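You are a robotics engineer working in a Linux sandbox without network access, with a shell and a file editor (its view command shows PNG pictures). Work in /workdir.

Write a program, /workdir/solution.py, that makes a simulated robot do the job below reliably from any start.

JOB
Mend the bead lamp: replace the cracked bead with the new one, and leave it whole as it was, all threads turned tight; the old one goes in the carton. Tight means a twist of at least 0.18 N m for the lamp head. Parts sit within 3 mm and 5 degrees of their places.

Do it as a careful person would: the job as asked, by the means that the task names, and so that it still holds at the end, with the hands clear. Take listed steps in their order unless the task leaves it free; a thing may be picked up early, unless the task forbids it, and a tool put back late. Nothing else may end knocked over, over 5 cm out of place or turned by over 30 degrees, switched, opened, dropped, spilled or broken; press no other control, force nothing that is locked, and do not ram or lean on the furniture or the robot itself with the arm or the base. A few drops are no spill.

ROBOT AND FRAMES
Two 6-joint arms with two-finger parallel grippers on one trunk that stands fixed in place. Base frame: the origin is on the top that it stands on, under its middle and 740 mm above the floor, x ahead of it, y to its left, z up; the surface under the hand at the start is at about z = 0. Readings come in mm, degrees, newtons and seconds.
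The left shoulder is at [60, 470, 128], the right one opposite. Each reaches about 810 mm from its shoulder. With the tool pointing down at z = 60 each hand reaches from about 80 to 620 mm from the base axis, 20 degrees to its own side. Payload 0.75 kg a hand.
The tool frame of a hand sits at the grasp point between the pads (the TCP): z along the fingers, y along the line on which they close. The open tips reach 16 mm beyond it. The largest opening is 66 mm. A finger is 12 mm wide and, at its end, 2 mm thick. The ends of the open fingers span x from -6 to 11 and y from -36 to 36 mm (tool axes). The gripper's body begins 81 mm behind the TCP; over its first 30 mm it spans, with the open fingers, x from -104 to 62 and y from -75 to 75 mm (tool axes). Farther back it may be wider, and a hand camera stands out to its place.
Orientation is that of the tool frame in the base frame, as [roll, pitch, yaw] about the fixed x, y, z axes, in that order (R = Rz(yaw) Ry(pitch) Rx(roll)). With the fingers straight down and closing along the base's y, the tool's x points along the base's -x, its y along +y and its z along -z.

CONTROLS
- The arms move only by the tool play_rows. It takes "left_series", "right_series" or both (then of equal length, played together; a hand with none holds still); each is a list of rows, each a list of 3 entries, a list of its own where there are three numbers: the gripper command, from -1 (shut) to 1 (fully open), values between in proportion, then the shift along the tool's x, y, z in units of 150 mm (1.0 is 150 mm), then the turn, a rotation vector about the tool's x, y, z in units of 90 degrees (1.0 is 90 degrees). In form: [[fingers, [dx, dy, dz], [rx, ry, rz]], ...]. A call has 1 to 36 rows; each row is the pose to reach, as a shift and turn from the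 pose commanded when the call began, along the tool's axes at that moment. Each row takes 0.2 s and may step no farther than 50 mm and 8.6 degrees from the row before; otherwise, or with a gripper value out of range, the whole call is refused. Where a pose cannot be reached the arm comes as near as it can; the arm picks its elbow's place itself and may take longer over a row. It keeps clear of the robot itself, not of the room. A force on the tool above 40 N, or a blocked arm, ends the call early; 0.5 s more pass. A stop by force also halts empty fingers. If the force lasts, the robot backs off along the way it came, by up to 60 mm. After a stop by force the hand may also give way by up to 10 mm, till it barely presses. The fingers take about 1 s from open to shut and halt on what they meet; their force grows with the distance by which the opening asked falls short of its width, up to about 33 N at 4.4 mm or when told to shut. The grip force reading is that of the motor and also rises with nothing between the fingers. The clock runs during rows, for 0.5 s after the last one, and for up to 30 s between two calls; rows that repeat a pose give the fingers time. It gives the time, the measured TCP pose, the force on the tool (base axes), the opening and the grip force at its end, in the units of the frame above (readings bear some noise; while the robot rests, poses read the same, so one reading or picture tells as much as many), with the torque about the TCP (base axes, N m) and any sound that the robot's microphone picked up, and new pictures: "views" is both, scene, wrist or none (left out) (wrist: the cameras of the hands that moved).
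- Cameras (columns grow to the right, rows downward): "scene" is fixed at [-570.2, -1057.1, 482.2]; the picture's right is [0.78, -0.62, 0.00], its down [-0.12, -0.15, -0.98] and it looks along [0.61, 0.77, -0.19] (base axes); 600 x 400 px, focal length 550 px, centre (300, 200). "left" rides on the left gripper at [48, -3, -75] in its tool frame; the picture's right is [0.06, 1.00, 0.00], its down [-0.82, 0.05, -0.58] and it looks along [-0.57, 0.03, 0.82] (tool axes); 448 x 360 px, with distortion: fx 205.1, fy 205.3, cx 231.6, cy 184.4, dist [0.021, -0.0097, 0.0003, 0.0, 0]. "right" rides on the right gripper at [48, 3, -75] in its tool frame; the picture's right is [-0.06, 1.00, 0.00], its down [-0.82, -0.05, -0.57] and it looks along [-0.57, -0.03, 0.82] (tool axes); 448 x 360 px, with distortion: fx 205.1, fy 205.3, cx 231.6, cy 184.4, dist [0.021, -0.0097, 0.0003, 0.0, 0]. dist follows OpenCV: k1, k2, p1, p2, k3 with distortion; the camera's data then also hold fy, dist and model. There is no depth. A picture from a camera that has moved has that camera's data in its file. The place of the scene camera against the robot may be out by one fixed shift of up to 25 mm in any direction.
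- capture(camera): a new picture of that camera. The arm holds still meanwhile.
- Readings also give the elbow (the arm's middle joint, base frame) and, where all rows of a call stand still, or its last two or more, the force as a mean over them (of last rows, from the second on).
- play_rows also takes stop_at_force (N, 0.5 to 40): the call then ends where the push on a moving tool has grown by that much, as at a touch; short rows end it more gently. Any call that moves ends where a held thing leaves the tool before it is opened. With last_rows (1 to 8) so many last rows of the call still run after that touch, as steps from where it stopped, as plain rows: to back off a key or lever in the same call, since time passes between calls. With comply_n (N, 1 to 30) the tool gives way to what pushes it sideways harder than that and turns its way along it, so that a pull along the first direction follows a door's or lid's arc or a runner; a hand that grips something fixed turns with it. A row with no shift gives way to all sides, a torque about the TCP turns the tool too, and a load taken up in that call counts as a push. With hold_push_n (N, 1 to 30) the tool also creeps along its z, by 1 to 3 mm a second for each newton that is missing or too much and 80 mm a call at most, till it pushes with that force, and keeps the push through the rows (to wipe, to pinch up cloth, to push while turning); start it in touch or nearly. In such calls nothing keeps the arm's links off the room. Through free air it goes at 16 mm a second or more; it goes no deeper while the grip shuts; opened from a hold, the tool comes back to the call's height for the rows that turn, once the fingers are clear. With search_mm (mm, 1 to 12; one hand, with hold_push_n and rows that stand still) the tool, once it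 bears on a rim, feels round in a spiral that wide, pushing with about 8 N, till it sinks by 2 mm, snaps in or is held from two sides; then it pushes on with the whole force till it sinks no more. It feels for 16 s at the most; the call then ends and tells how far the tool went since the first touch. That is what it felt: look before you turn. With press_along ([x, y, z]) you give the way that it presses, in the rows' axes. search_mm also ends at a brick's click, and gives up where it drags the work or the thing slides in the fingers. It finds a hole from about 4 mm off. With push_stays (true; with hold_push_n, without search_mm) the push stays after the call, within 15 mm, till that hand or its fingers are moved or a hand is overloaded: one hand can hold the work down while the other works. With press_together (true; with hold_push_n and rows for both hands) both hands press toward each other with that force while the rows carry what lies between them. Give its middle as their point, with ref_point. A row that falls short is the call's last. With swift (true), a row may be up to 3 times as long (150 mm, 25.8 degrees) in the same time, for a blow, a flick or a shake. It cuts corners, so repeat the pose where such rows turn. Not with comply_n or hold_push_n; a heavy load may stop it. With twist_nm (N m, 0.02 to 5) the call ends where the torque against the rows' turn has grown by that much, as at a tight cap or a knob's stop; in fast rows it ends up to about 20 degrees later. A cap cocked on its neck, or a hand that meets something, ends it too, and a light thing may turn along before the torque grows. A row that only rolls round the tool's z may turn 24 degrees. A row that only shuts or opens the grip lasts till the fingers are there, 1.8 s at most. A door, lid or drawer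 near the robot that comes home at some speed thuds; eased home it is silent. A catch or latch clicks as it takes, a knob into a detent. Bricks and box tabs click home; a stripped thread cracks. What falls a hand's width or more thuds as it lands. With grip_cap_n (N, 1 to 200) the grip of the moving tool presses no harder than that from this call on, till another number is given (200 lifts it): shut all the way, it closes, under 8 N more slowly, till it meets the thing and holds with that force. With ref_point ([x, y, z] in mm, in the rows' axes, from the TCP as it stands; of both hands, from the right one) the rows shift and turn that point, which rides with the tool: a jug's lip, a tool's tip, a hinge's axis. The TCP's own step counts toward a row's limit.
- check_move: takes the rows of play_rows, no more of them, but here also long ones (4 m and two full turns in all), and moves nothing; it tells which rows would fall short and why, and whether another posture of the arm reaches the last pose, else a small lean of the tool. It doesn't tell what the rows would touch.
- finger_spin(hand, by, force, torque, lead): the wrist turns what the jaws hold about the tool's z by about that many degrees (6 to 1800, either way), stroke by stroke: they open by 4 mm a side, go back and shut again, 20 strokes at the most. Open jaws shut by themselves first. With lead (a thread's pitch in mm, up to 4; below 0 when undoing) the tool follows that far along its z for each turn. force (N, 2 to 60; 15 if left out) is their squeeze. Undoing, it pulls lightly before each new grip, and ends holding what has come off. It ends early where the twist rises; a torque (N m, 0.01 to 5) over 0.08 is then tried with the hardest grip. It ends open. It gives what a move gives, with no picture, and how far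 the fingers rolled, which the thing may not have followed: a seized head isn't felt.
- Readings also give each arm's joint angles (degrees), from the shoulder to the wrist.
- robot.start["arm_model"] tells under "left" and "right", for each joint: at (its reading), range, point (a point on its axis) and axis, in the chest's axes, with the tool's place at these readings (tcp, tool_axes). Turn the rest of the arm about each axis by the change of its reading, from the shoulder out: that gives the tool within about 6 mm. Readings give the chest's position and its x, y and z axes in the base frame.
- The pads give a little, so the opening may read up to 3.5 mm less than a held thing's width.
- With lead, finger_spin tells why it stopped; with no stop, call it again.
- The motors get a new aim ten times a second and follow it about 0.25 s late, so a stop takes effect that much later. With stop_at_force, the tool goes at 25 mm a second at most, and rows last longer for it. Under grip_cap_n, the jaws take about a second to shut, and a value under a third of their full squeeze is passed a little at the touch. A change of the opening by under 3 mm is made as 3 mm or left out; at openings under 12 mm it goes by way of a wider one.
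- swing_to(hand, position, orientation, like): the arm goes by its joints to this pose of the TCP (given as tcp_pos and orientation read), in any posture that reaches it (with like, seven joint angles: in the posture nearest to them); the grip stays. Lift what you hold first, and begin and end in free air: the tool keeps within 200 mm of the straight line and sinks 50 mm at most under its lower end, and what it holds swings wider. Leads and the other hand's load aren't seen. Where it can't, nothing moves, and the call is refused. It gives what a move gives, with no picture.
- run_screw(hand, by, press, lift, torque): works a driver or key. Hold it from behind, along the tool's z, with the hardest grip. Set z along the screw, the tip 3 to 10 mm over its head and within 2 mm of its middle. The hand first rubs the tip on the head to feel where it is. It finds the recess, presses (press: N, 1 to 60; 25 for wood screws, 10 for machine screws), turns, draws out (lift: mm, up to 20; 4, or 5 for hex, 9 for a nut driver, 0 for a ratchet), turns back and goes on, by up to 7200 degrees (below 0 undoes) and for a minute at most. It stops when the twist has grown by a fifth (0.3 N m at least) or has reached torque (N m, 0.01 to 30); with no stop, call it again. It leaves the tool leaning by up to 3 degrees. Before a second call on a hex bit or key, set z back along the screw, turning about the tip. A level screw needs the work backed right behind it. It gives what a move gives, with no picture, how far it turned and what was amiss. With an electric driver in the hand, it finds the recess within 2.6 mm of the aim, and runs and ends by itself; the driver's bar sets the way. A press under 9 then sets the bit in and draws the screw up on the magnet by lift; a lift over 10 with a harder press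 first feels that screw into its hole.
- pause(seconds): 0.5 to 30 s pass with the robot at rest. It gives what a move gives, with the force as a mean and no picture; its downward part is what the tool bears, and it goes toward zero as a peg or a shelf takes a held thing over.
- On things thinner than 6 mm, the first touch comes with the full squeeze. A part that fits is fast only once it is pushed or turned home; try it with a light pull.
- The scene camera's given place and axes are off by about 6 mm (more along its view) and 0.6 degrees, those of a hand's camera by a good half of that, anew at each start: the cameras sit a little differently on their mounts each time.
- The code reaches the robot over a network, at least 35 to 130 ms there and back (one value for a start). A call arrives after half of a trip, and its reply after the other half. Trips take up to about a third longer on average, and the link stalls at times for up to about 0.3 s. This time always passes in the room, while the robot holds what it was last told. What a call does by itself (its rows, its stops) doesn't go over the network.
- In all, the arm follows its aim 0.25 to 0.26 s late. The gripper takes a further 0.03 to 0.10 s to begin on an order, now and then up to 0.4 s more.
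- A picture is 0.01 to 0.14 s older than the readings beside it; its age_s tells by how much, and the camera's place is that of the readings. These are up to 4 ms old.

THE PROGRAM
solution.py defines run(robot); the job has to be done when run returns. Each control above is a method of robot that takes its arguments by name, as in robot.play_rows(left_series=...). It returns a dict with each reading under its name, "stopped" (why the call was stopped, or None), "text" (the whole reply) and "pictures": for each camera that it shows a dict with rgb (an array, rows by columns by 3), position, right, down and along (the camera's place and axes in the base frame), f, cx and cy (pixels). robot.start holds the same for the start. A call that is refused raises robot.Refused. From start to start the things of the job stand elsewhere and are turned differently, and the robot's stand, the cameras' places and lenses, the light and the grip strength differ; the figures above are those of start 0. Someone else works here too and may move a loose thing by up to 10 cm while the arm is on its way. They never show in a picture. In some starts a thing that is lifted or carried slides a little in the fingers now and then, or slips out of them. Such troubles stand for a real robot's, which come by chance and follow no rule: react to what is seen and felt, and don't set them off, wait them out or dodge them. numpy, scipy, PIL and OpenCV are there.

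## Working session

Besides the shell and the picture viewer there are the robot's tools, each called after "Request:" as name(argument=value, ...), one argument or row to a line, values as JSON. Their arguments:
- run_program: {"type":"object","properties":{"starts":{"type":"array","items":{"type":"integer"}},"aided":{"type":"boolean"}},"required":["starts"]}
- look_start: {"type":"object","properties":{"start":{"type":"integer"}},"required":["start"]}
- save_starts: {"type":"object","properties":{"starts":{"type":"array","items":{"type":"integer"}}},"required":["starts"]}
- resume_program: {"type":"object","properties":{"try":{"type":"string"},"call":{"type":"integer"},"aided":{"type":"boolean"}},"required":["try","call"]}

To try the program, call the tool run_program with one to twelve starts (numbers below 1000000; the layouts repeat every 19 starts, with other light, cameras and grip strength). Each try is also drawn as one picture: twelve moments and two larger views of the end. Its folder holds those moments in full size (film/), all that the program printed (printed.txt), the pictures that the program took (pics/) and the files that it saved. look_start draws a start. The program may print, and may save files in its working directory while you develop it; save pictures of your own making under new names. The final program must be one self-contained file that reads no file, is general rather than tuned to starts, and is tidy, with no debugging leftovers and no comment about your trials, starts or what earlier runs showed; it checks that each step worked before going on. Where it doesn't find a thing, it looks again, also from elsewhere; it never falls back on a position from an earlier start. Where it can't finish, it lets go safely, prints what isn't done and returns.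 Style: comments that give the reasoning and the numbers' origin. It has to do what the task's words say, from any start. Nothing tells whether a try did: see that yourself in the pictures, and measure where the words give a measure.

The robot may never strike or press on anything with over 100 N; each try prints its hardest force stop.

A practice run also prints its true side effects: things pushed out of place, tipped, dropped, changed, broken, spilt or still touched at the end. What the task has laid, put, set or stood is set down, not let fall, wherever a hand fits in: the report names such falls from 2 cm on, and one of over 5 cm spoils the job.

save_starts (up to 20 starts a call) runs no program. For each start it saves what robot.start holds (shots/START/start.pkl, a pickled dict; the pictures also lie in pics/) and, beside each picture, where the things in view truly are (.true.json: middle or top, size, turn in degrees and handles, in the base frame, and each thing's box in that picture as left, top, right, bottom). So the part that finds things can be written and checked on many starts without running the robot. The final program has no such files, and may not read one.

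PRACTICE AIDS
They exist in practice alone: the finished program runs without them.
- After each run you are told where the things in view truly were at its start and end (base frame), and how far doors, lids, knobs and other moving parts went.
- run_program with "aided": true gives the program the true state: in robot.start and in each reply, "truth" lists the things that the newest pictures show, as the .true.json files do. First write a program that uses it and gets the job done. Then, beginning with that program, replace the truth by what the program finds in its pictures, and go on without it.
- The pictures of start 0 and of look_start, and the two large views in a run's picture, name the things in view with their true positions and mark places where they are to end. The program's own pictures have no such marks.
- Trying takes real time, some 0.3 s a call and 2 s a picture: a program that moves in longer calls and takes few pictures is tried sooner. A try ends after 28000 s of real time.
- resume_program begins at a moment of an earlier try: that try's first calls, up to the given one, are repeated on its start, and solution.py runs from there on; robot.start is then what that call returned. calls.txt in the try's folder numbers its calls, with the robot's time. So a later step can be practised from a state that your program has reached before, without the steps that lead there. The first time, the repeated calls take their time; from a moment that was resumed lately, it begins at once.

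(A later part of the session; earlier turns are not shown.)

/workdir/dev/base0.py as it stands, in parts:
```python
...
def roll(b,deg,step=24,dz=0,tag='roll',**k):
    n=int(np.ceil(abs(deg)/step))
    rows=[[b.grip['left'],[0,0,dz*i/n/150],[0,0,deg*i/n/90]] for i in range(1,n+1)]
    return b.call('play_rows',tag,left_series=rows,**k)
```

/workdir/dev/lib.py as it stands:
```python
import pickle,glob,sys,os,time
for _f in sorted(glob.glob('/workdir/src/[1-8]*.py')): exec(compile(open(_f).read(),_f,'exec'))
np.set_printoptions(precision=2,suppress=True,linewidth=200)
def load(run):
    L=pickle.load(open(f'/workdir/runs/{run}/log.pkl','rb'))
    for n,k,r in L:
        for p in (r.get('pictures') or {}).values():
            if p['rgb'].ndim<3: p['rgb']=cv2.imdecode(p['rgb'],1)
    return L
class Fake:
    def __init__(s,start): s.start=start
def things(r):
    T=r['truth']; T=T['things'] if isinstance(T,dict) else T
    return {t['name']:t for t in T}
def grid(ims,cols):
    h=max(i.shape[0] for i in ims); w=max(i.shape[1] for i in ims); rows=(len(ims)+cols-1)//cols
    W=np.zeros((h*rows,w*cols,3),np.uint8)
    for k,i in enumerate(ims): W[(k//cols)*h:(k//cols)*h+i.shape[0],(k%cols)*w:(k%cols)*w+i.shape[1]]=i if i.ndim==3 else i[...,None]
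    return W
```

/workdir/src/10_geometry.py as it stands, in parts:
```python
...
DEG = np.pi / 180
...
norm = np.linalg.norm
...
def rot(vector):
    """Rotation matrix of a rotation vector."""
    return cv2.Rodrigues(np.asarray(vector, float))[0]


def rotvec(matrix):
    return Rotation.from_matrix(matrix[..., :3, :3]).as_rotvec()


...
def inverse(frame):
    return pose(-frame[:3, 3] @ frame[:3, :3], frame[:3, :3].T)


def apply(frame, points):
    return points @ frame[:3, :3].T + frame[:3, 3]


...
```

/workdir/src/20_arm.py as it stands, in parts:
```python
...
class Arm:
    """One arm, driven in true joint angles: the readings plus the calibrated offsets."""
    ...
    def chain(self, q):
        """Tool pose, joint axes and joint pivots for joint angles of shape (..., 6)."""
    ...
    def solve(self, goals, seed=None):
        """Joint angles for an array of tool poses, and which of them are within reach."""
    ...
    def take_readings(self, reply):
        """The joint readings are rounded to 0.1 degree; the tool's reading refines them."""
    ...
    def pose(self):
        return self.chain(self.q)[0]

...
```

View /workdir/viz/m.png

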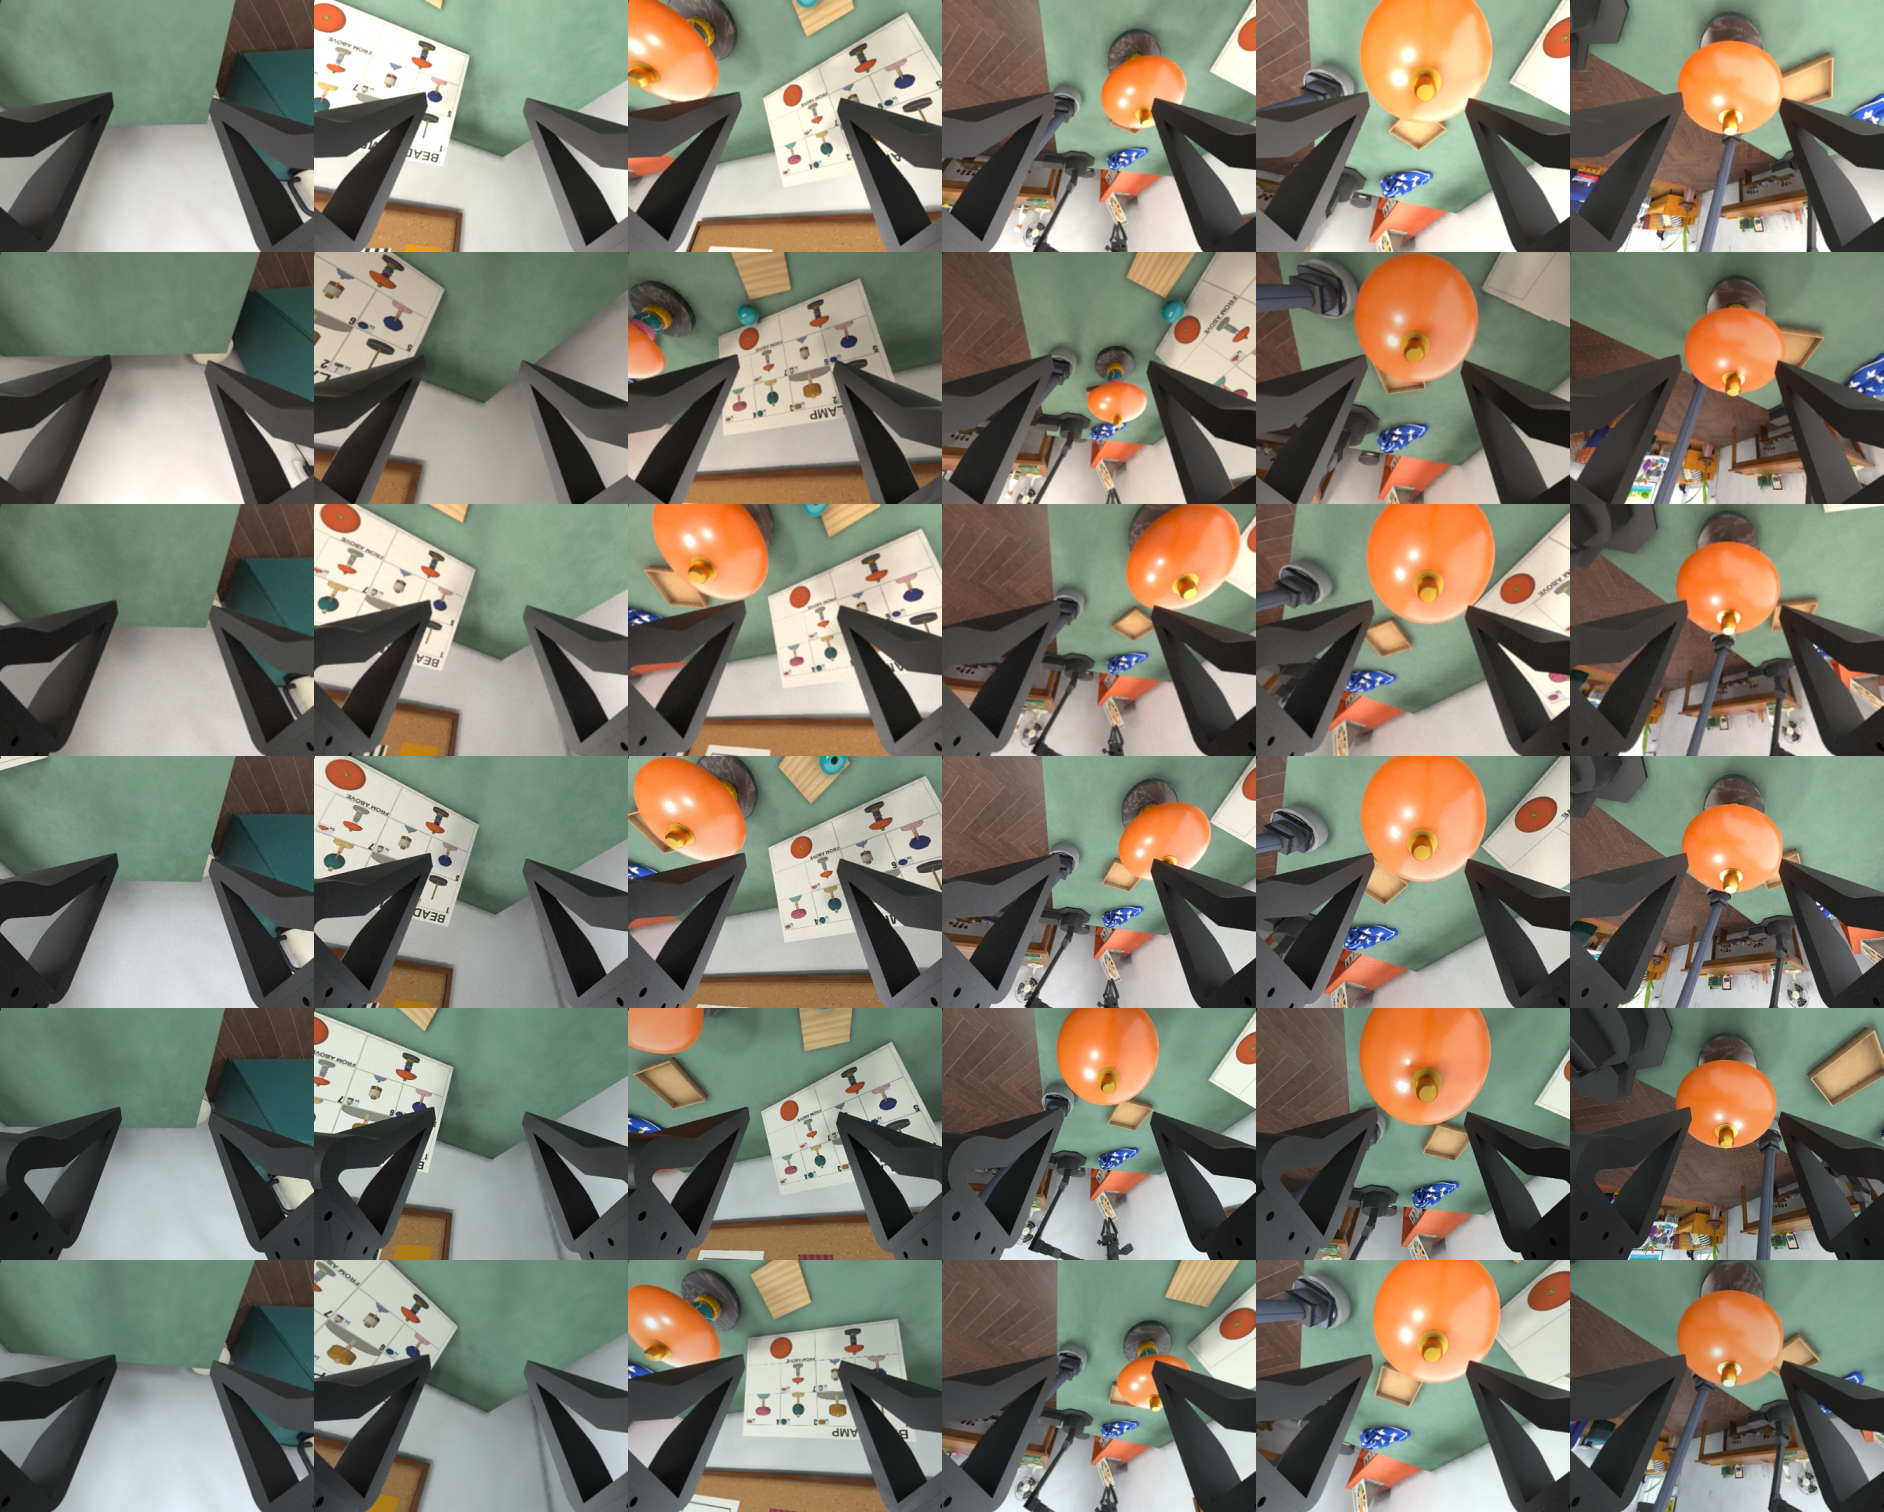

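View /workdir/viz/m2.png

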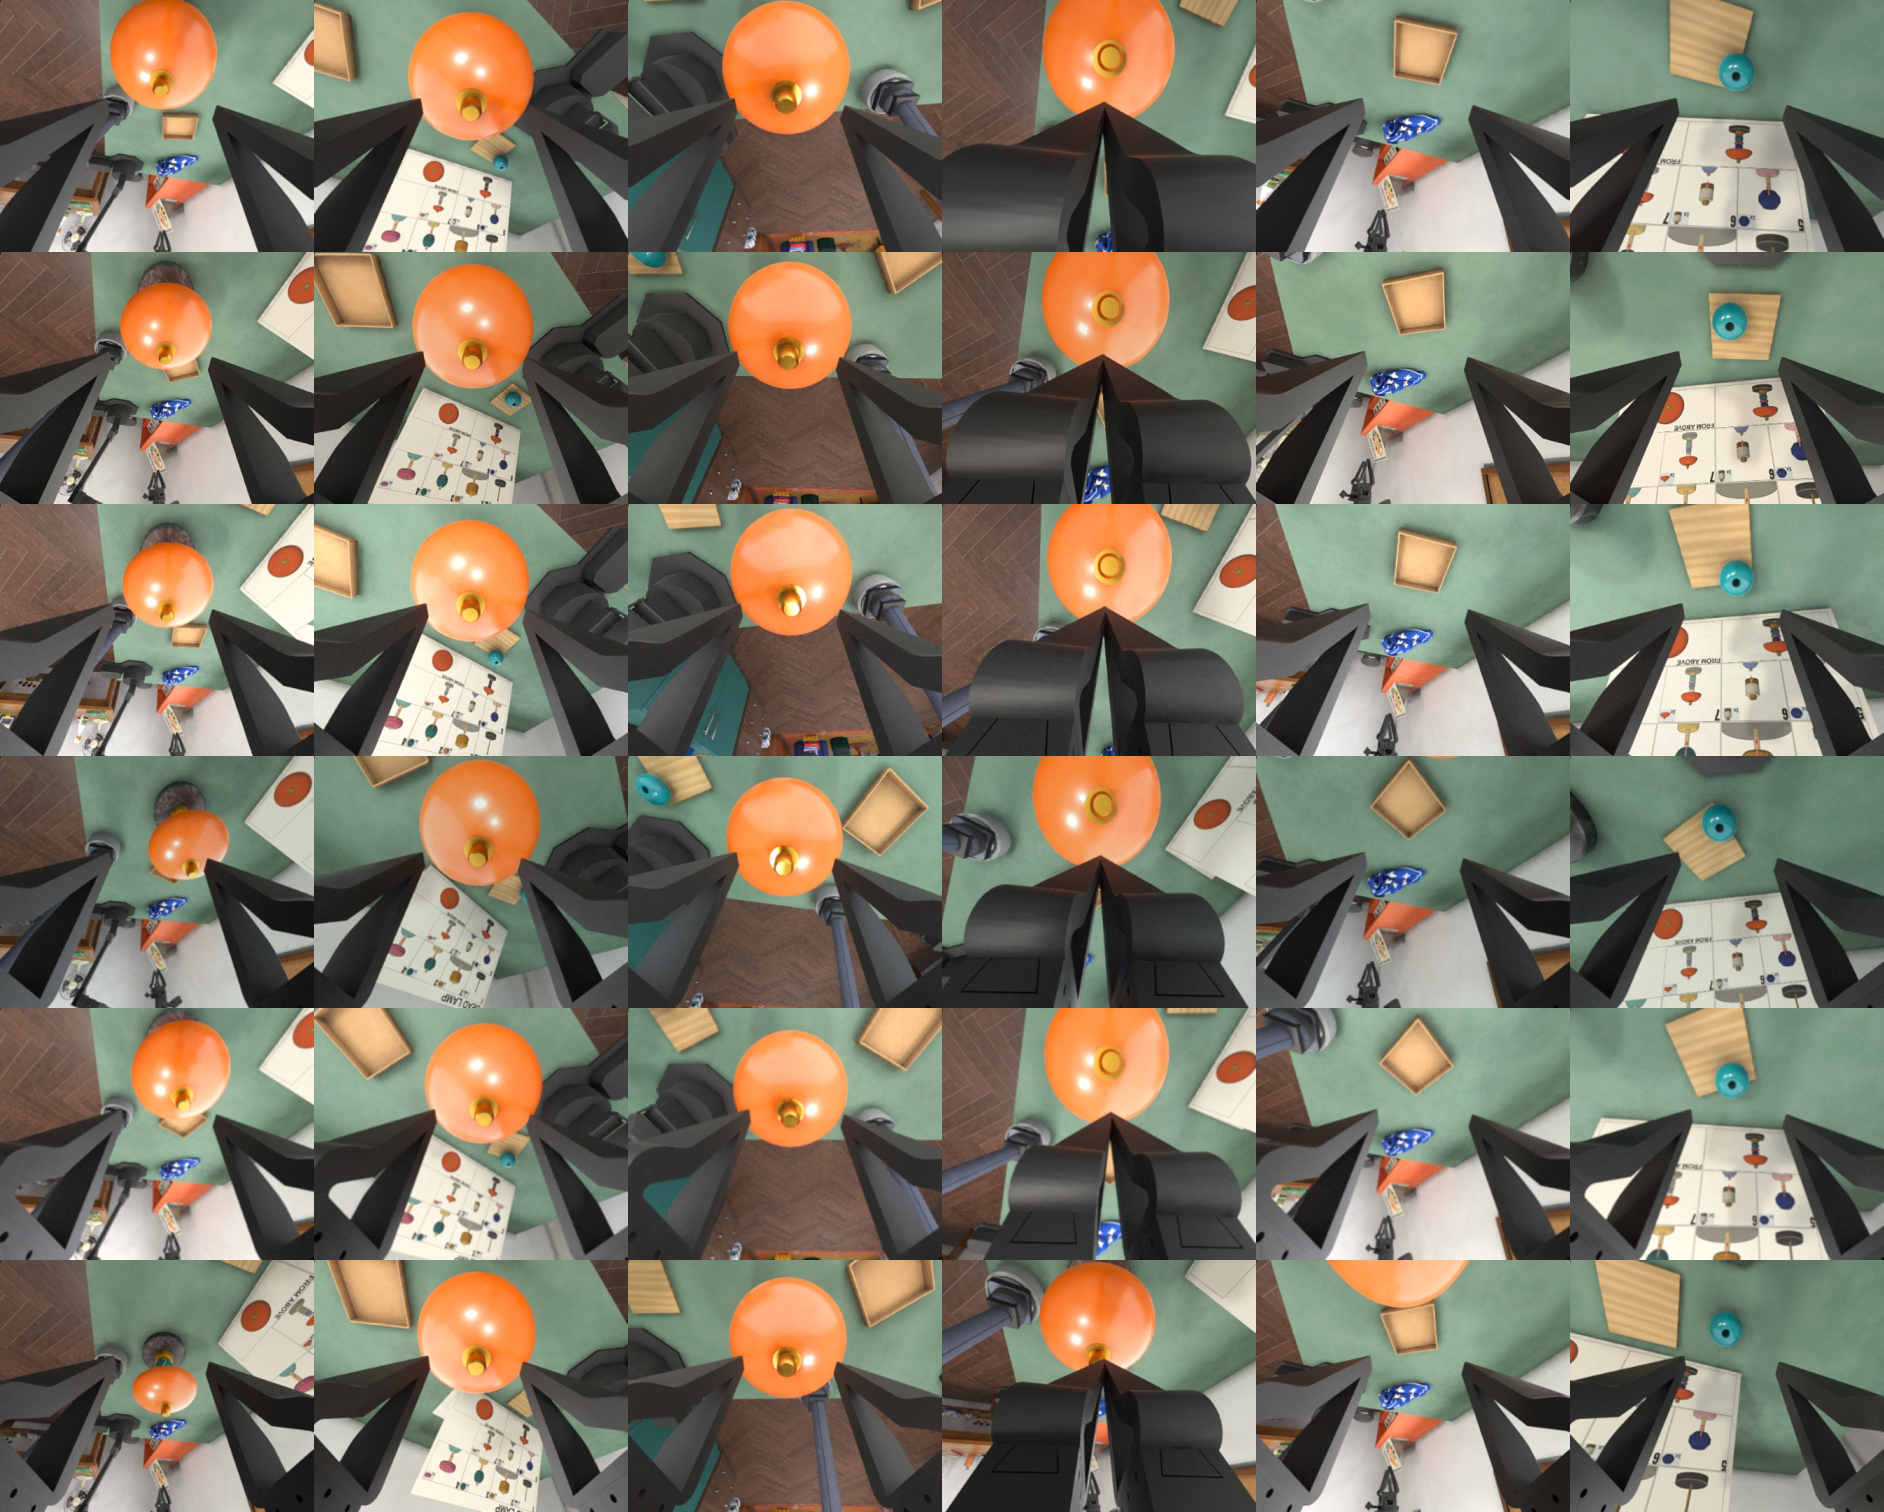

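```bash
cd /workdir; cat > /tmp/v2.py <<'E'
exec(open('/workdir/dev/lib.py').read())
runs=sorted(os.path.basename(f) for f in glob.glob('runs/008_*'))
# hue/saturation statistics after white balance on the table
H=np.zeros((200,720),np.float32)
for run in runs:
    P=[r['pictures']['left']['rgb'].astype(np.float32) for n,k,r in load(run) if n=='capture']
    out=[]
    for p in (P[0],P[2],P[4],P[7],P[-1]):
        hsv=cv2.cvtColor(p/255,cv2.COLOR_RGB2HSV); m=(abs(hsv[...,0]-130)<45)&(hsv[...,1]>.1)&(hsv[...,1]<.45)&(hsv[...,2]>.2)
        c=np.median(p[m],0); out.append(np.r_[np.log(c[[0,2]]/c[1]),c[1]])
    print(run,np.array(out).ravel())
    c=np.exp([out[0][0]+.21,0,out[0][1]+.17]).astype(np.float32)
    for p in P:
        hsv=cv2.cvtColor(cv2.GaussianBlur(p,(0,0),1)/c/255,cv2.COLOR_RGB2HSV); m=hsv[...,2]>.25
        np.add.at(H,(np.clip((hsv[m][:,1]*200).astype(int),0,199),np.clip((hsv[m][:,0]*2).astype(int),0,719)),1)
im=cv2.applyColorMap((np.log1p(H)/np.log1p(H.max())*255).astype(np.uint8),cv2.COLORMAP_JET); im=cv2.resize(im,None,fx=2,fy=2,interpolation=0)
for h in range(0,360,20): cv2.putText(im,str(h),(h*4,395),0,.4,(255,255,255)); im[:,h*4]//=2
for s in range(10): im[s*40]//=2
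cv2.imwrite('viz/z.png',im)
E
python3 /tmp/v2.py
```

```text
008_start0 [ -0.21  -0.17 147.    -0.19  -0.16 159.    -0.18  -0.16 185.    -0.18  -0.16 179.    -0.19  -0.16 167.  ]
008_start1 [ -0.22  -0.16 127.    -0.2   -0.16 148.    -0.2   -0.16 146.    -0.19  -0.16 163.    -0.22  -0.17 137.  ]
008_start2 [ -0.19  -0.19 130.    -0.18  -0.19 115.    -0.16  -0.2  125.    -0.17  -0.2  132.    -0.17  -0.2  124.  ]
008_start26 [ -0.21  -0.19 131.    -0.18  -0.18 150.    -0.17  -0.18 145.    -0.17  -0.18 160.    -0.21  -0.19 148.  ]
008_start28 [ -0.2   -0.18 129.    -0.18  -0.18 150.    -0.17  -0.17 151.    -0.16  -0.18 166.    -0.19  -0.18 129.  ]
008_start29 [ -0.22  -0.15 149.    -0.19  -0.15 147.    -0.17  -0.14 150.    -0.17  -0.15 182.    -0.2   -0.15 157.  ]
008_start3 [ -0.23  -0.14 146.    -0.22  -0.14 144.    -0.2   -0.13 160.    -0.19  -0.13 164.    -0.23  -0.14 151.  ]
008_start30 [ -0.25  -0.15 126.    -0.24  -0.16 130.    -0.23  -0.17 137.    -0.23  -0.17 136.    -0.26  -0.16 127.  ]
008_start4 [ -0.26  -0.14 129.    -0.27  -0.15 133.    -0.25  -0.14 150.    -0.25  -0.14 147.    -0.27  -0.15 129.  ]
008_start5 [ -0.22  -0.15 132.    -0.2   -0.14 156.    -0.18  -0.15 172.    -0.18  -0.14 151.    -0.22  -0.16 153.  ]
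008_start6 [ -0.28  -0.14 136.    -0.25  -0.13 139.    -0.23  -0.12 164.    -0.23  -0.12 148.    -0.26  -0.14 130.  ]
008_start8 [ -0.22  -0.17 133.    -0.2   -0.18 137.    -0.18  -0.17 143.    -0.19  -0.18 142.    -0.22  -0.18 134.  ]
```

View /workdir/viz/z.png

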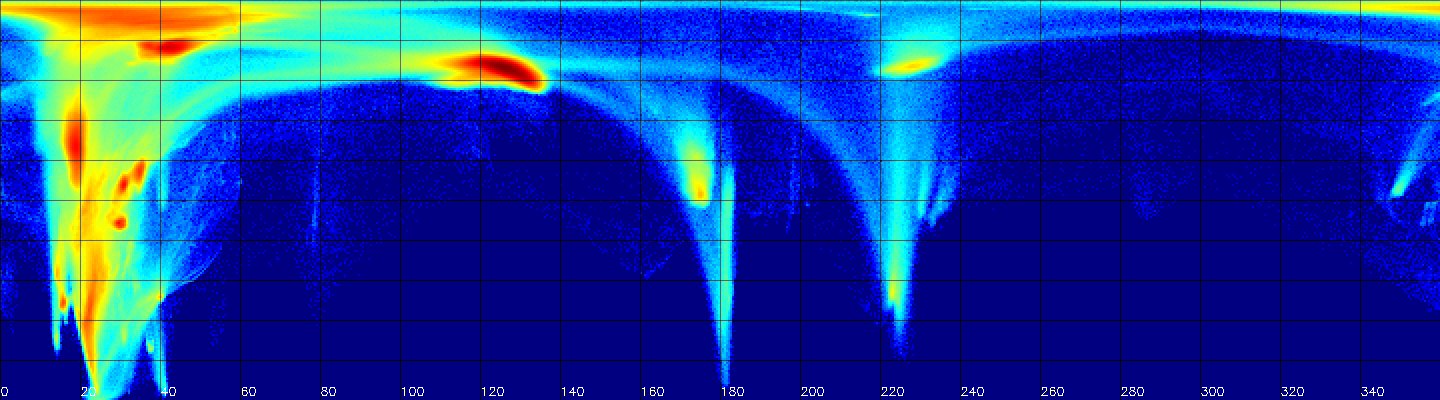

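```bash
cd /workdir; cat > src/30_parts.py <<'E'

# ---------------------------------------------------------------------------
# The lamp's parts, as convex solids of revolution. Sizes are measured from pictures of them.
# ---------------------------------------------------------------------------

class Piece:
    """A solid of one colour, turned about z from a profile of (radius, height) corners."""

    def __init__(self, colour, profile):
        self.colour, self.profile = colour, np.array(profile, float)
        radius, height = self.profile[:, :1], self.profile[:, 1:]
        around = np.linspace(0, 2 * np.pi, 72, endpoint=False)
        self.points = np.stack([radius * np.cos(around), radius * np.sin(around), height + 0 * around],
                               -1).reshape(-1, 3)
        self.radius, self.low, self.high = radius.max(), height.min(), height.max()

    def lifted(self, height):
        return Piece(self.colour, self.profile + [0, height])


def arc(radius, height, first, last, middle=0.0):
    """Profile along an ellipse between two latitudes (degrees)."""
    return [(radius * np.cos(a), middle + height * np.sin(a)) for a in DEG * np.linspace(first, last, 13)]


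def mirrored(profile):
    return [(r, -z) for r, z in profile] + list(profile)


def bores(half, radius=6.3):
    """The two mouths of a bead's hole, just proud of its flats so that they are drawn over them."""
    return [Piece("hole", [(radius, side * (half + 0.01))]) for side in (1, -1)]


class Part:
    """A loose part. Its frame sits at mid-height, z along its hole."""

    def __init__(self, name, pieces, seat, grip, width):
        self.name, self.pieces = name, pieces
        self.seat = seat  # height of its middle on the lamp
        self.grip = grip  # height of the TCP above its middle
        self.width = width  # what the fingers read when they hold it
        self.half = max(piece.high for piece in pieces)
        self.radius = max(piece.radius for piece in pieces)
        self.reversible = pieces[-1].colour == "hole"


ROD_TOP, ROD_RADIUS, DRUM_TOP = 170.0, 5.0, 60.0
FOOT = [Piece("stone", [(70, 0), (70, 27), (67, 30)]),
        Piece("brass", [(23.5, 30), (26.4, 33), (26.4, 57), (23.5, DRUM_TOP)])]
BEAD_PIECES = [Piece("teal", arc(26.2, 26.2, -61.4, 61.4))] + bores(23)

# The beads are gripped above their middles, so that the fingers stay clear of the part below,
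# and the gripper's body (81 mm behind the TCP) clear of the rod's top.
OLD_BEAD = Part("cracked bead", BEAD_PIECES, seat=83, grip=10, width=50)
NEW_BEAD = Part("new bead", BEAD_PIECES, seat=83, grip=10, width=50)
DISC = Part("disc", [Piece("pink", mirrored([(27.8, 5.5), (24.8, 9)]))] + bores(9), seat=115, grip=10, width=53)
SPINDLE = Part("spindle", [Piece("blue", mirrored([(24.2, 4), (19, 11), (13, 17)]))] + bores(17),
               seat=141, grip=6, width=47)
HEAD = Part("lamp head", [Piece("white", [(20.2, -12.5), (20.2, 16.5), (18, 18.5)]),
                          Piece("brass", [(20.2, -28.5), (20.2, -12.5)]),
                          Piece("brass", [(9.7, 18.5), (9.7, 27), (8, 28.5)])], seat=186.5, grip=2, width=39)
SHADE = Part("shade", [Piece("orange", arc(82, 48, 0, 80, middle=-36)),
                       Piece("brass", [(17, 11.5), (17, 13)]),
                       Piece("knob", [(11, 13), (11, 33.5), (8.5, 36)])], seat=208, grip=27, width=21)


def lamp_pieces(stack):
    """The foot with these parts on it, in a frame on the table under the rod."""
    pieces = FOOT + [piece.lifted(part.seat) for part in stack for piece in part.pieces if piece.colour != "hole"]
    top = max(piece.high for piece in pieces)
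    if top < ROD_TOP:
        pieces.append(Piece("brass", [(ROD_RADIUS, top), (ROD_RADIUS, ROD_TOP)]))
    return pieces

E
cat > src/40_vision.py <<'E'

# ---------------------------------------------------------------------------
# Seeing with the hand camera
# ---------------------------------------------------------------------------

# Hue (middle and half-width, degrees), range of saturation and range of brightness, read from
# pictures whose colour cast has been taken out.
COLOURS = {
    "table": (122, 33, 0.10, 0.32, 0.12, 2.0),
    "teal": (183, 22, 0.35, 2.0, 0.12, 2.0),
    "blue": (230, 25, 0.35, 2.0, 0.10, 2.0),
    "pink": (335, 30, 0.14, 2.0, 0.25, 2.0),
    "orange": (22, 15, 0.30, 2.0, 0.62, 2.0),
    "brass": (45, 14, 0.50, 2.0, 0.12, 2.0),
    "knob": (45, 14, 0.50, 2.0, 0.12, 2.0),
    "card": (35, 10, 0.25, 0.72, 0.35, 2.0),
    "white": (0, 200, -1.0, 0.16, 0.45, 2.0),
    "stone": (0, 85, -1.0, 0.35, -1.0, 0.75),
    "hole": (0, 200, -1.0, 2.0, -1.0, 0.28),
    "finger": (0, 200, -1.0, 0.13, -1.0, 0.5),
}
TABLE_TINT = np.array([0.81, 1.0, 0.845], np.float32)  # the table's red, green and blue under neutral light


def soft(value, low, high, edge):
    return np.clip(0.5 + np.minimum(value - low, high - value) / edge, 0, 1)


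def sample(image, pixels):
    return cv2.remap(image, pixels.astype(np.float32), None, cv2.INTER_LINEAR, borderMode=cv2.BORDER_REPLICATE)


def paint(image, polygon, value):
    cv2.fillConvexPoly(image, np.round(np.clip(polygon, -5000, 5000) * 16).astype(np.int32), value, shift=4)


class View:
    """One picture, freed of distortion and colour cast, and the arm's readings with it."""

    def __init__(self, picture, eye):
        self.eye, self.read, self.width = eye, eye.arm.read, eye.arm.width
        self.focal = np.array([picture["f"], picture["fy"]])
        self.centre = np.array([picture["cx"], picture["cy"]])
        self.shape = picture["rgb"].shape[:2]
        lens = np.array([[picture["f"], 0, picture["cx"]], [0, picture["fy"], picture["cy"]], [0, 0, 1]])
        source = cv2.initUndistortRectifyMap(lens, np.array(picture["dist"]), None, lens, self.shape[::-1],
                                             cv2.CV_32FC2)[0]
        rgb = cv2.remap(picture["rgb"].astype(np.float32) / 255, source, None, cv2.INTER_CUBIC,
                        borderMode=cv2.BORDER_REPLICATE)
        self.rgb = cv2.GaussianBlur(np.clip(rgb, 0, 1), (0, 0), 0.6)
        self.hsv = cv2.cvtColor(self.rgb * eye.gains(self.rgb), cv2.COLOR_RGB2HSV)
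        self.maps = {}
        self.place()

    def place(self):
        """Where the hand and the camera were, by the newest calibration."""
        arm = self.eye.arm
        self.tool = arm.chain(self.read + arm.offsets)[0]
        self.camera = self.tool @ self.eye.mount
        self.fingers = np.zeros(self.shape, np.uint8)
        for side in (1, -1):
            for corners in FINGER_SHADOW:
                outline = self.pixels(apply(self.tool, (corners + [0, self.width / 2, 0]) * [1, side, 1]))
                paint(self.fingers, cv2.convexHull(outline.astype(np.float32))[:, 0], 1)
        self.fingers = cv2.dilate(self.fingers, np.ones((7, 7), np.uint8))

    def colour(self, name):
        """How well each pixel has this colour, from 0 to 1."""
        if name not in self.maps:
            middle, spread, pale, vivid, dark, bright = COLOURS[name]
            hue, saturation, value = cv2.split(self.hsv)
            self.maps[name] = (soft((hue - middle + 180) % 360 - 180, -spread, spread, 8)
                               * soft(saturation, pale, vivid, 0.06) * soft(value, dark, bright, 0.1))
        return self.maps[name]

    def pixels(self, points):
        local = apply(inverse(self.camera), points)
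        return local[..., :2] / np.maximum(local[..., 2:], 8.0) * self.focal + self.centre

    def depth(self, points):
        return (points - self.camera[:3, 3]) @ self.camera[:3, 2]

    def ray(self, pixels):
        flat = (np.asarray(pixels) - self.centre) / self.focal
        return np.concatenate([flat, np.ones_like(flat[..., :1])], -1) @ self.camera[:3, :3].T

    def on_level(self, pixels, height):
        """Where the rays through these pixels meet a level plane (far away if they never do)."""
        rays, origin = self.ray(pixels), self.camera[:3, 3]
        return origin + rays * (height - origin[2]) / np.minimum(rays[..., 2:], -1e-3)

    def shows(self, points):
        """Which points are inside the picture and not behind a finger."""
        pixels = self.pixels(points)
        inside = np.all((pixels > 5) & (pixels < np.array(self.shape[::-1]) - 6), -1) & (self.depth(points) > 15)
        between = np.abs(apply(inverse(self.tool), points)[..., 1]) < self.width / 2 + 3
        return inside & (between | (self.lookup(self.fingers, pixels) == 0))

    def lookup(self, image, pixels):
        x, y = np.moveaxis(np.clip(np.round(pixels), 0, np.array(self.shape[::-1]) - 1).astype(int), -1, 0)
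        return image[y, x]

    def across(self, image, pixels, normals, steps):
        """Values of an image along each normal, averaged over three neighbouring lines."""
        line = pixels[:, None] + steps[:, None] * normals[:, None]
        sideways = (normals[:, ::-1] * [1, -1])[:, None]
        return sum(sample(image, line + k * sideways) for k in (-0.8, 0, 0.8)) / 3

    def edges(self, pixels, normals, inner, outer, reach):
        """How far along each normal the inner colour gives way to the outer one; nan if it doesn't."""
        steps = np.arange(-reach - 3, reach + 3.1, 0.5)
        inside = self.across(self.colour(inner) - self.colour(outer), pixels, normals, steps)
        change = (inside[:, :-12] + inside[:, 2:-10] - inside[:, 10:-2] - inside[:, 12:]) / 2
        rgb = self.across(self.rgb, pixels, normals, steps)
        slope = norm(rgb[:, 7:-5] - rgb[:, 5:-7], axis=2)
        steps = steps[6:-6]
        # The change of colour picks the edge; the steepest slope places it within the pixel.
        merit = np.clip(change + 0.15, 0, 0.8) * slope / (slope + 0.15) * np.exp(-0.4 * (steps / reach) ** 2)
        merit[:, 1:-1] *= (slope[:, 1:-1] >= slope[:, :-2]) & (slope[:, 1:-1] >= slope[:, 2:])
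        best, rows = 1 + merit[:, 1:-1].argmax(1), np.arange(len(pixels))
        before, peak, after = (slope[rows, best + k] for k in (-1, 0, 1))
        offsets = steps[best] + 0.25 * (before - after) / np.minimum(before - 2 * peak + after, -1e-6)
        return np.where((merit[rows, best] > 0.03) & (peak > 0.025), offsets, np.nan)


# Two convex lumps that cover what one finger hides (tool axes, y from its inner face).
FINGER_SHADOW = [np.array([(6, 0, 16), (6, 2, 16), (-6, 0, 16), (17, 13, -20), (-30, 0, -50), (-30, 40, -50)], float),
                 np.array([(17, 13, -20), (19, 70, -22), (-30, 0, -50), (-30, 70, -50), (20, 20, -50)], float)]


class Outline:
    """The silhouette of one piece at a pose, as a polygon and as points every 3 pixels."""

    def __init__(self, view, piece, frame):
        self.piece = piece
        points = apply(frame, piece.points)
        pixels = view.pixels(points)
        hull = cv2.convexHull(pixels.astype(np.float32), returnPoints=False)[:, 0]
        self.polygon = pixels[hull]
        sides = np.roll(self.polygon, -1, 0) - self.polygon
        length = norm(sides, axis=1) + 1e-9
        total = np.r_[0, np.cumsum(length)]
        count = int(np.clip(total[-1] / 3, 16, 160))
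        marks = (np.arange(count) + 0.5) * total[-1] / count
        side = np.searchsorted(total, marks) - 1
        share = ((marks - total[side]) / length[side])[:, None]
        self.points = (1 - share) * points[hull[side]] + share * points[np.roll(hull, -1)[side]]
        self.pixels = view.pixels(self.points)
        self.normals = (sides / length[:, None])[side, ::-1] * [1, -1]
        # Of two pieces on one axis, the one nearer the camera's height hides the other.
        height = apply(inverse(frame), view.camera[:3, 3])[2]
        self.distance = max(piece.low - height, height - piece.high, 0)


class Sighting:
    """The pose of a body of revolution that best explains a picture's edges.

    guess is its pose so far, doubt how far that may be off: (sideways, along its axis, tilt).
    cover lists the (pieces, pose) of things in front of it.
    """

    def __init__(self, view, pieces, guess, doubt, cover=()):
        self.view, self.pieces, self.pose = view, pieces, guess
        self.hidden = np.zeros(view.shape, np.uint8)
        for others, frame in cover:
            for piece in others:
                paint(self.hidden, Outline(view, piece, frame).polygon, 1)
        self.hidden = cv2.dilate(self.hidden, np.ones((9, 9), np.uint8))
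        self.information, self.match, self.count = np.zeros((5, 5)), 0.0, 0
        prior = np.diag(np.array(doubt, float)[[0, 0, 1, 2, 2]] ** -2)
        scale = view.focal[0] / max(view.depth(guess[:3, 3]), 60)
        reach = int(np.clip(2.5 * doubt[0] * scale, 4, 24))
        change = np.zeros(5)
        for reach in [r for r in (24, 18, 13, 9, 6, 4, 4) if r <= reach] + [3, 2, 2]:
            points, normals, targets, self.count = self.gather(reach)
            if len(points) < 12:
                self.match = 0.0
                return
            for _ in range(3):
                misfit, jacobian = self.misfit(points, normals, targets)
                # Neighbouring edge points err together, so each counts as if it were 1 px off or more.
                spread = max(reach / 4, 0.5)
                weights = 1 / (1 + (misfit / spread) ** 2) ** 2 / (2 * spread) ** 2
                self.information = jacobian.T @ (jacobian * weights[:, None])
                step = -np.linalg.solve(self.information + prior, jacobian.T @ (weights * misfit) + prior @ change)
                change += step
                self.pose = self.pose @ pose(step[:3], rot([step[3], step[4], 0]))
            self.match = np.sum(np.abs(misfit) < 1) / self.count
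        self.covariance = np.linalg.inv(self.information + prior)

    def gather(self, reach):
        """Edge points found near the visible outlines, and how many were looked for."""
        view = self.view
        outlines = sorted((Outline(view, piece, self.pose) for piece in self.pieces), key=lambda o: -o.distance)
        self.labels = np.zeros(view.shape, np.uint8)
        for label, outline in enumerate(outlines, 1):
            paint(self.labels, outline.polygon, label)
        self.colours = ["table"] + [outline.piece.colour for outline in outlines]
        found, count = [np.zeros((0, 7))], 0
        for label, outline in enumerate(outlines, 1):
            pixels, normals = outline.pixels, outline.normals
            behind = view.lookup(self.labels, pixels + 2.5 * normals)
            visible = (view.shows(outline.points) & (view.lookup(self.hidden, pixels) == 0) & (behind < label)
                       & (view.lookup(self.labels, pixels - 2.5 * normals) == label))
            for other in np.unique(behind[visible]):
                if self.colours[other] != self.colours[label]:
                    chosen = visible & (behind == other)
                    offsets = view.edges(pixels[chosen], normals[chosen], self.colours[label], self.colours[other],
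                                         reach)
                    found.append(np.c_[apply(inverse(self.pose), outline.points[chosen]), normals[chosen],
                                       pixels[chosen] + offsets[:, None] * normals[chosen]][~np.isnan(offsets)])
                    count += chosen.sum()
        found = np.vstack(found)
        return found[:, :3], found[:, 3:5], found[:, 5:], count

    def misfit(self, points, normals, targets):
        """Distances (pixels) from the found edges, and how they change with the pose."""
        view = self.view
        frame = inverse(view.camera) @ self.pose
        local = apply(frame, points)
        depth = np.maximum(local[:, 2:], 8.0)
        flat, scaled = local[:, :2] / depth, normals * view.focal
        slope = (np.c_[scaled, -np.sum(scaled * flat, 1)] / depth) @ frame[:3, :3]
        return (np.sum((flat * view.focal + view.centre - targets) * normals, 1),
                np.c_[slope, np.cross(points, slope)[:, :2]])

E
cat > src/50_eye.py <<'E'

class Eye:
    def __init__(self, robot, arm):
        self.robot, self.arm = robot, arm
        picture = robot.start["pictures"][arm.side]
        axes = np.transpose([picture["right"], picture["down"], picture["along"]])
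        self.stated_mount = inverse(arm.pose) @ pose(picture["position"], rot(rotvec(axes)))
        self.mount = self.stated_mount
        self.balance = None

    def gains(self, rgb):
        """White balance, from the first picture that shows enough of the green table."""
        if self.balance is None:
            hue, saturation, value = cv2.split(cv2.cvtColor(rgb, cv2.COLOR_RGB2HSV))
            table = (np.abs(hue - 130) < 50) & (saturation > 0.1) & (saturation < 0.4) & (value > 0.2) & (value < 0.95)
            if table.mean() < 0.1:
                return np.ones(3, np.float32)
            tint = np.median(rgb[table], axis=0)
            self.balance = TABLE_TINT * tint[1] / tint
        return self.balance
E
cat >> dev/lib.py <<'E'
def views(run,eye=None):
    L=load(run); rb=Fake(L[0][2]); a=Arm(rb,'left'); eye=eye or Eye(rb,a); out=[]; a=eye.arm
    for n,k,r in L[1:]:
        if 'left_tcp_pos' in r: a.take_readings(r)
        p=(r.get('pictures') or {}).get('left')
        if p is not None:
            v=View(p,eye); v.truth=things(r) if r.get('truth') else {}; out.append(v)
    return eye,out
def overlay(v,sights=(),s=2,text='',fingers=False,pts=True):
    im=cv2.resize(np.ascontiguousarray((v.rgb[:,:,::-1]*255).astype(np.uint8)),None,fx=s,fy=s,interpolation=cv2.INTER_CUBIC)
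    f=lambda uv:np.round(((uv+.5)*s-.5)*8).astype(np.int32)
    for S in sights:
        for pc in S.pieces: cv2.polylines(im,[f(np.clip(Outline(v,pc,S.pose).polygon,-3000,3000))],True,(255,0,255),1,cv2.LINE_AA,3)
        if pts:
            P,N,U,c=S.gather(2)
            for u in U: cv2.circle(im,tuple(int(x) for x in f(u)),8,(255,255,0),-1,cv2.LINE_AA,3)
    if fingers:
        for c in cv2.findContours(v.fingers,0,1)[0]: cv2.polylines(im,[f(c[:,0].astype(float))],True,(0,255,255),1,cv2.LINE_AA,3)
    cv2.putText(im,text,(4,14),0,.5,(0,0,0),3); cv2.putText(im,text,(4,14),0,.5,(255,255,255),1)
    return im
RUNS=lambda p:sorted(os.path.basename(f) for f in glob.glob(f'/workdir/runs/{p}_*'))
E
cat > /tmp/v3.py <<'E'
exec(open('/workdir/dev/lib.py').read())
ims=[]
P=lamp_pieces([OLD_BEAD,DISC,SPINDLE,HEAD,SHADE])
for run in RUNS('008'):
    eye,V=views(run); c=[*V[4].truth['lamp foot']['centre'][:2],0]; o=[]
    for i in range(2,11):
        t=time.time(); S=Sighting(V[i],P,pose(c),(20,8,4*DEG)); o.append('%.2f/%d'%(S.match,S.count))
        if run in('008_start1','008_start4','008_start6') and i in (3,4,5,7): ims.append(overlay(V[i],[S],1,'%s %d %.2f'%(run,i,S.match),True,False))
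    print(run,*o,time.time()-t)
cv2.imwrite('viz/m.png',grid(ims,4))
E
python3 /tmp/v3.py
```

```text
008_start0 0.86/202 0.78/167 0.83/187 0.90/208 0.92/203 0.81/226 0.75/208 0.85/221 1.00/203 0.05616641044616699
008_start1 0.00/11 0.92/190 0.87/187 0.93/209 0.89/203 0.92/227 0.81/216 0.88/208 1.00/208 0.05698227882385254
008_start2 0.94/158 0.94/175 0.91/207 0.91/215 0.93/208 0.81/212 0.79/218 0.93/232 0.93/180 0.06838440895080566
008_start26 0.91/43 0.81/214 0.87/187 0.92/209 0.93/209 0.86/223 0.78/223 0.88/212 1.00/206 0.06052684783935547
008_start28 0.84/192 0.94/210 0.92/186 0.95/206 0.93/199 0.76/234 0.90/203 0.92/225 0.94/203 0.06258821487426758
008_start29 0.85/53 0.86/213 0.92/192 0.94/211 0.89/214 0.86/221 0.92/213 0.89/228 1.00/212 0.06243634223937988
008_start3 0.91/231 0.97/181 0.92/196 0.94/210 0.98/215 0.77/218 0.98/217 0.95/230 0.99/204 0.0599515438079834
008_start30 0.88/165 0.76/191 0.91/181 0.92/214 0.91/205 0.80/215 0.81/231 0.93/180 0.97/198 0.06096482276916504
008_start4 1.00/29 0.92/171 0.91/184 0.92/208 0.93/211 0.83/216 0.80/205 0.88/193 0.99/196 0.06418657302856445
008_start5 0.71/70 0.83/217 0.88/186 0.92/210 0.85/201 0.83/206 0.64/219 0.84/225 0.95/203 0.06043291091918945
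008_start6 0.11/194 0.35/147 0.14/187 0.94/208 0.92/193 0.25/239 0.96/203 0.92/226 0.88/191 0.061975955963134766
008_start8 0.89/131 0.97/178 0.90/185 0.96/210 0.91/208 0.84/215 0.80/220 0.92/215 0.92/183 0.06447458267211914
```

View /workdir/viz/m.png

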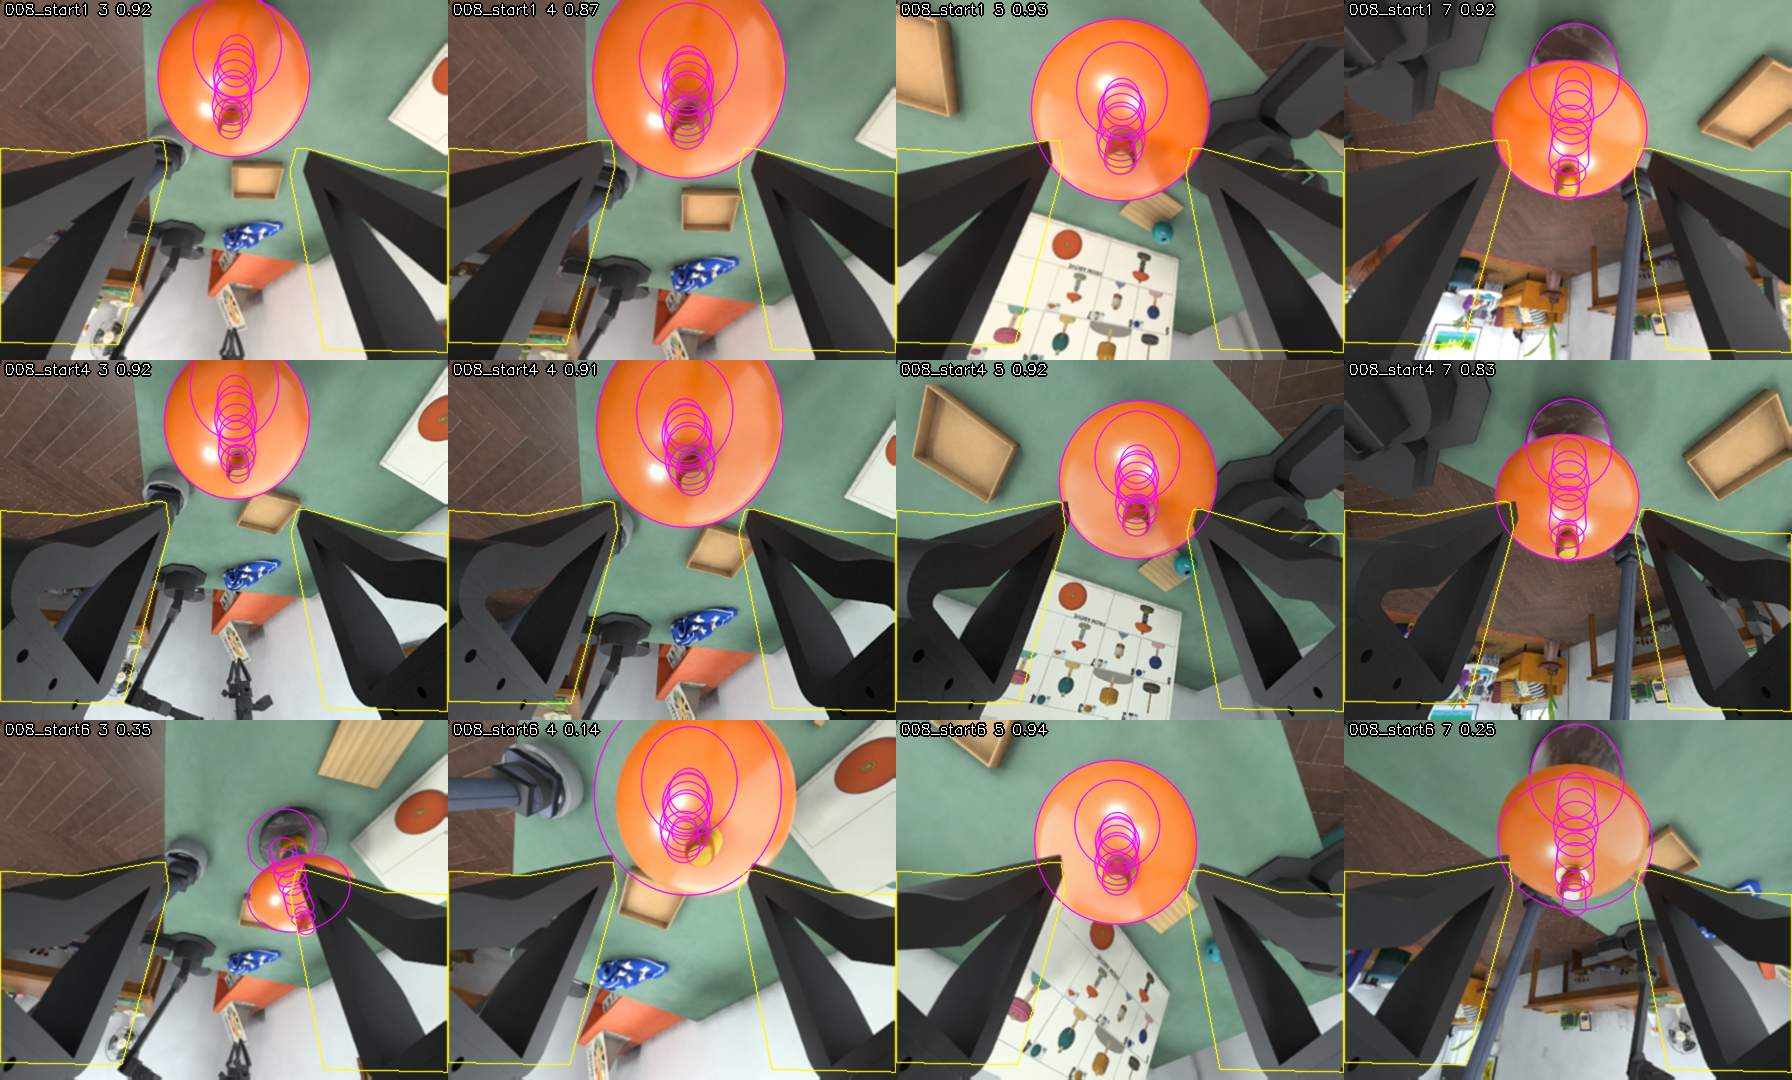

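```bash
cd /workdir; cat > /tmp/v4.py <<'E'
exec(open('/workdir/dev/lib.py').read())
ims=[]
for run in ('008_start0','008_start1','008_start4'):
    eye,V=views(run); print(eye.mount.round(3)[:3].ravel())
    v=V[-3]; im=overlay(v,s=4)
    for sd in (1,-1):
        for X in ((6,33,16),(-6,33,16),(6,35,16)):
            u=v.pixels(apply(v.tool,np.array(X)*[1,sd,1])); cv2.circle(im,tuple(((u+.5)*4).astype(int)),2,(0,0,255),-1)
    ims.append(im[110*4:215*4,60*4:410*4])
cv2.imwrite('viz/m.png',grid(ims,1))
E
python3 /tmp/v4.py
```

```text
[  0.06  -0.82  -0.57  47.66   1.     0.05   0.03  -1.88   0.    -0.58   0.82 -73.89]
[  0.06  -0.82  -0.57  47.32   1.     0.05   0.04  -1.89  -0.    -0.57   0.82 -73.81]
[  0.06  -0.82  -0.57  48.41   1.     0.05   0.04  -2.73  -0.    -0.57   0.82 -74.37]
```

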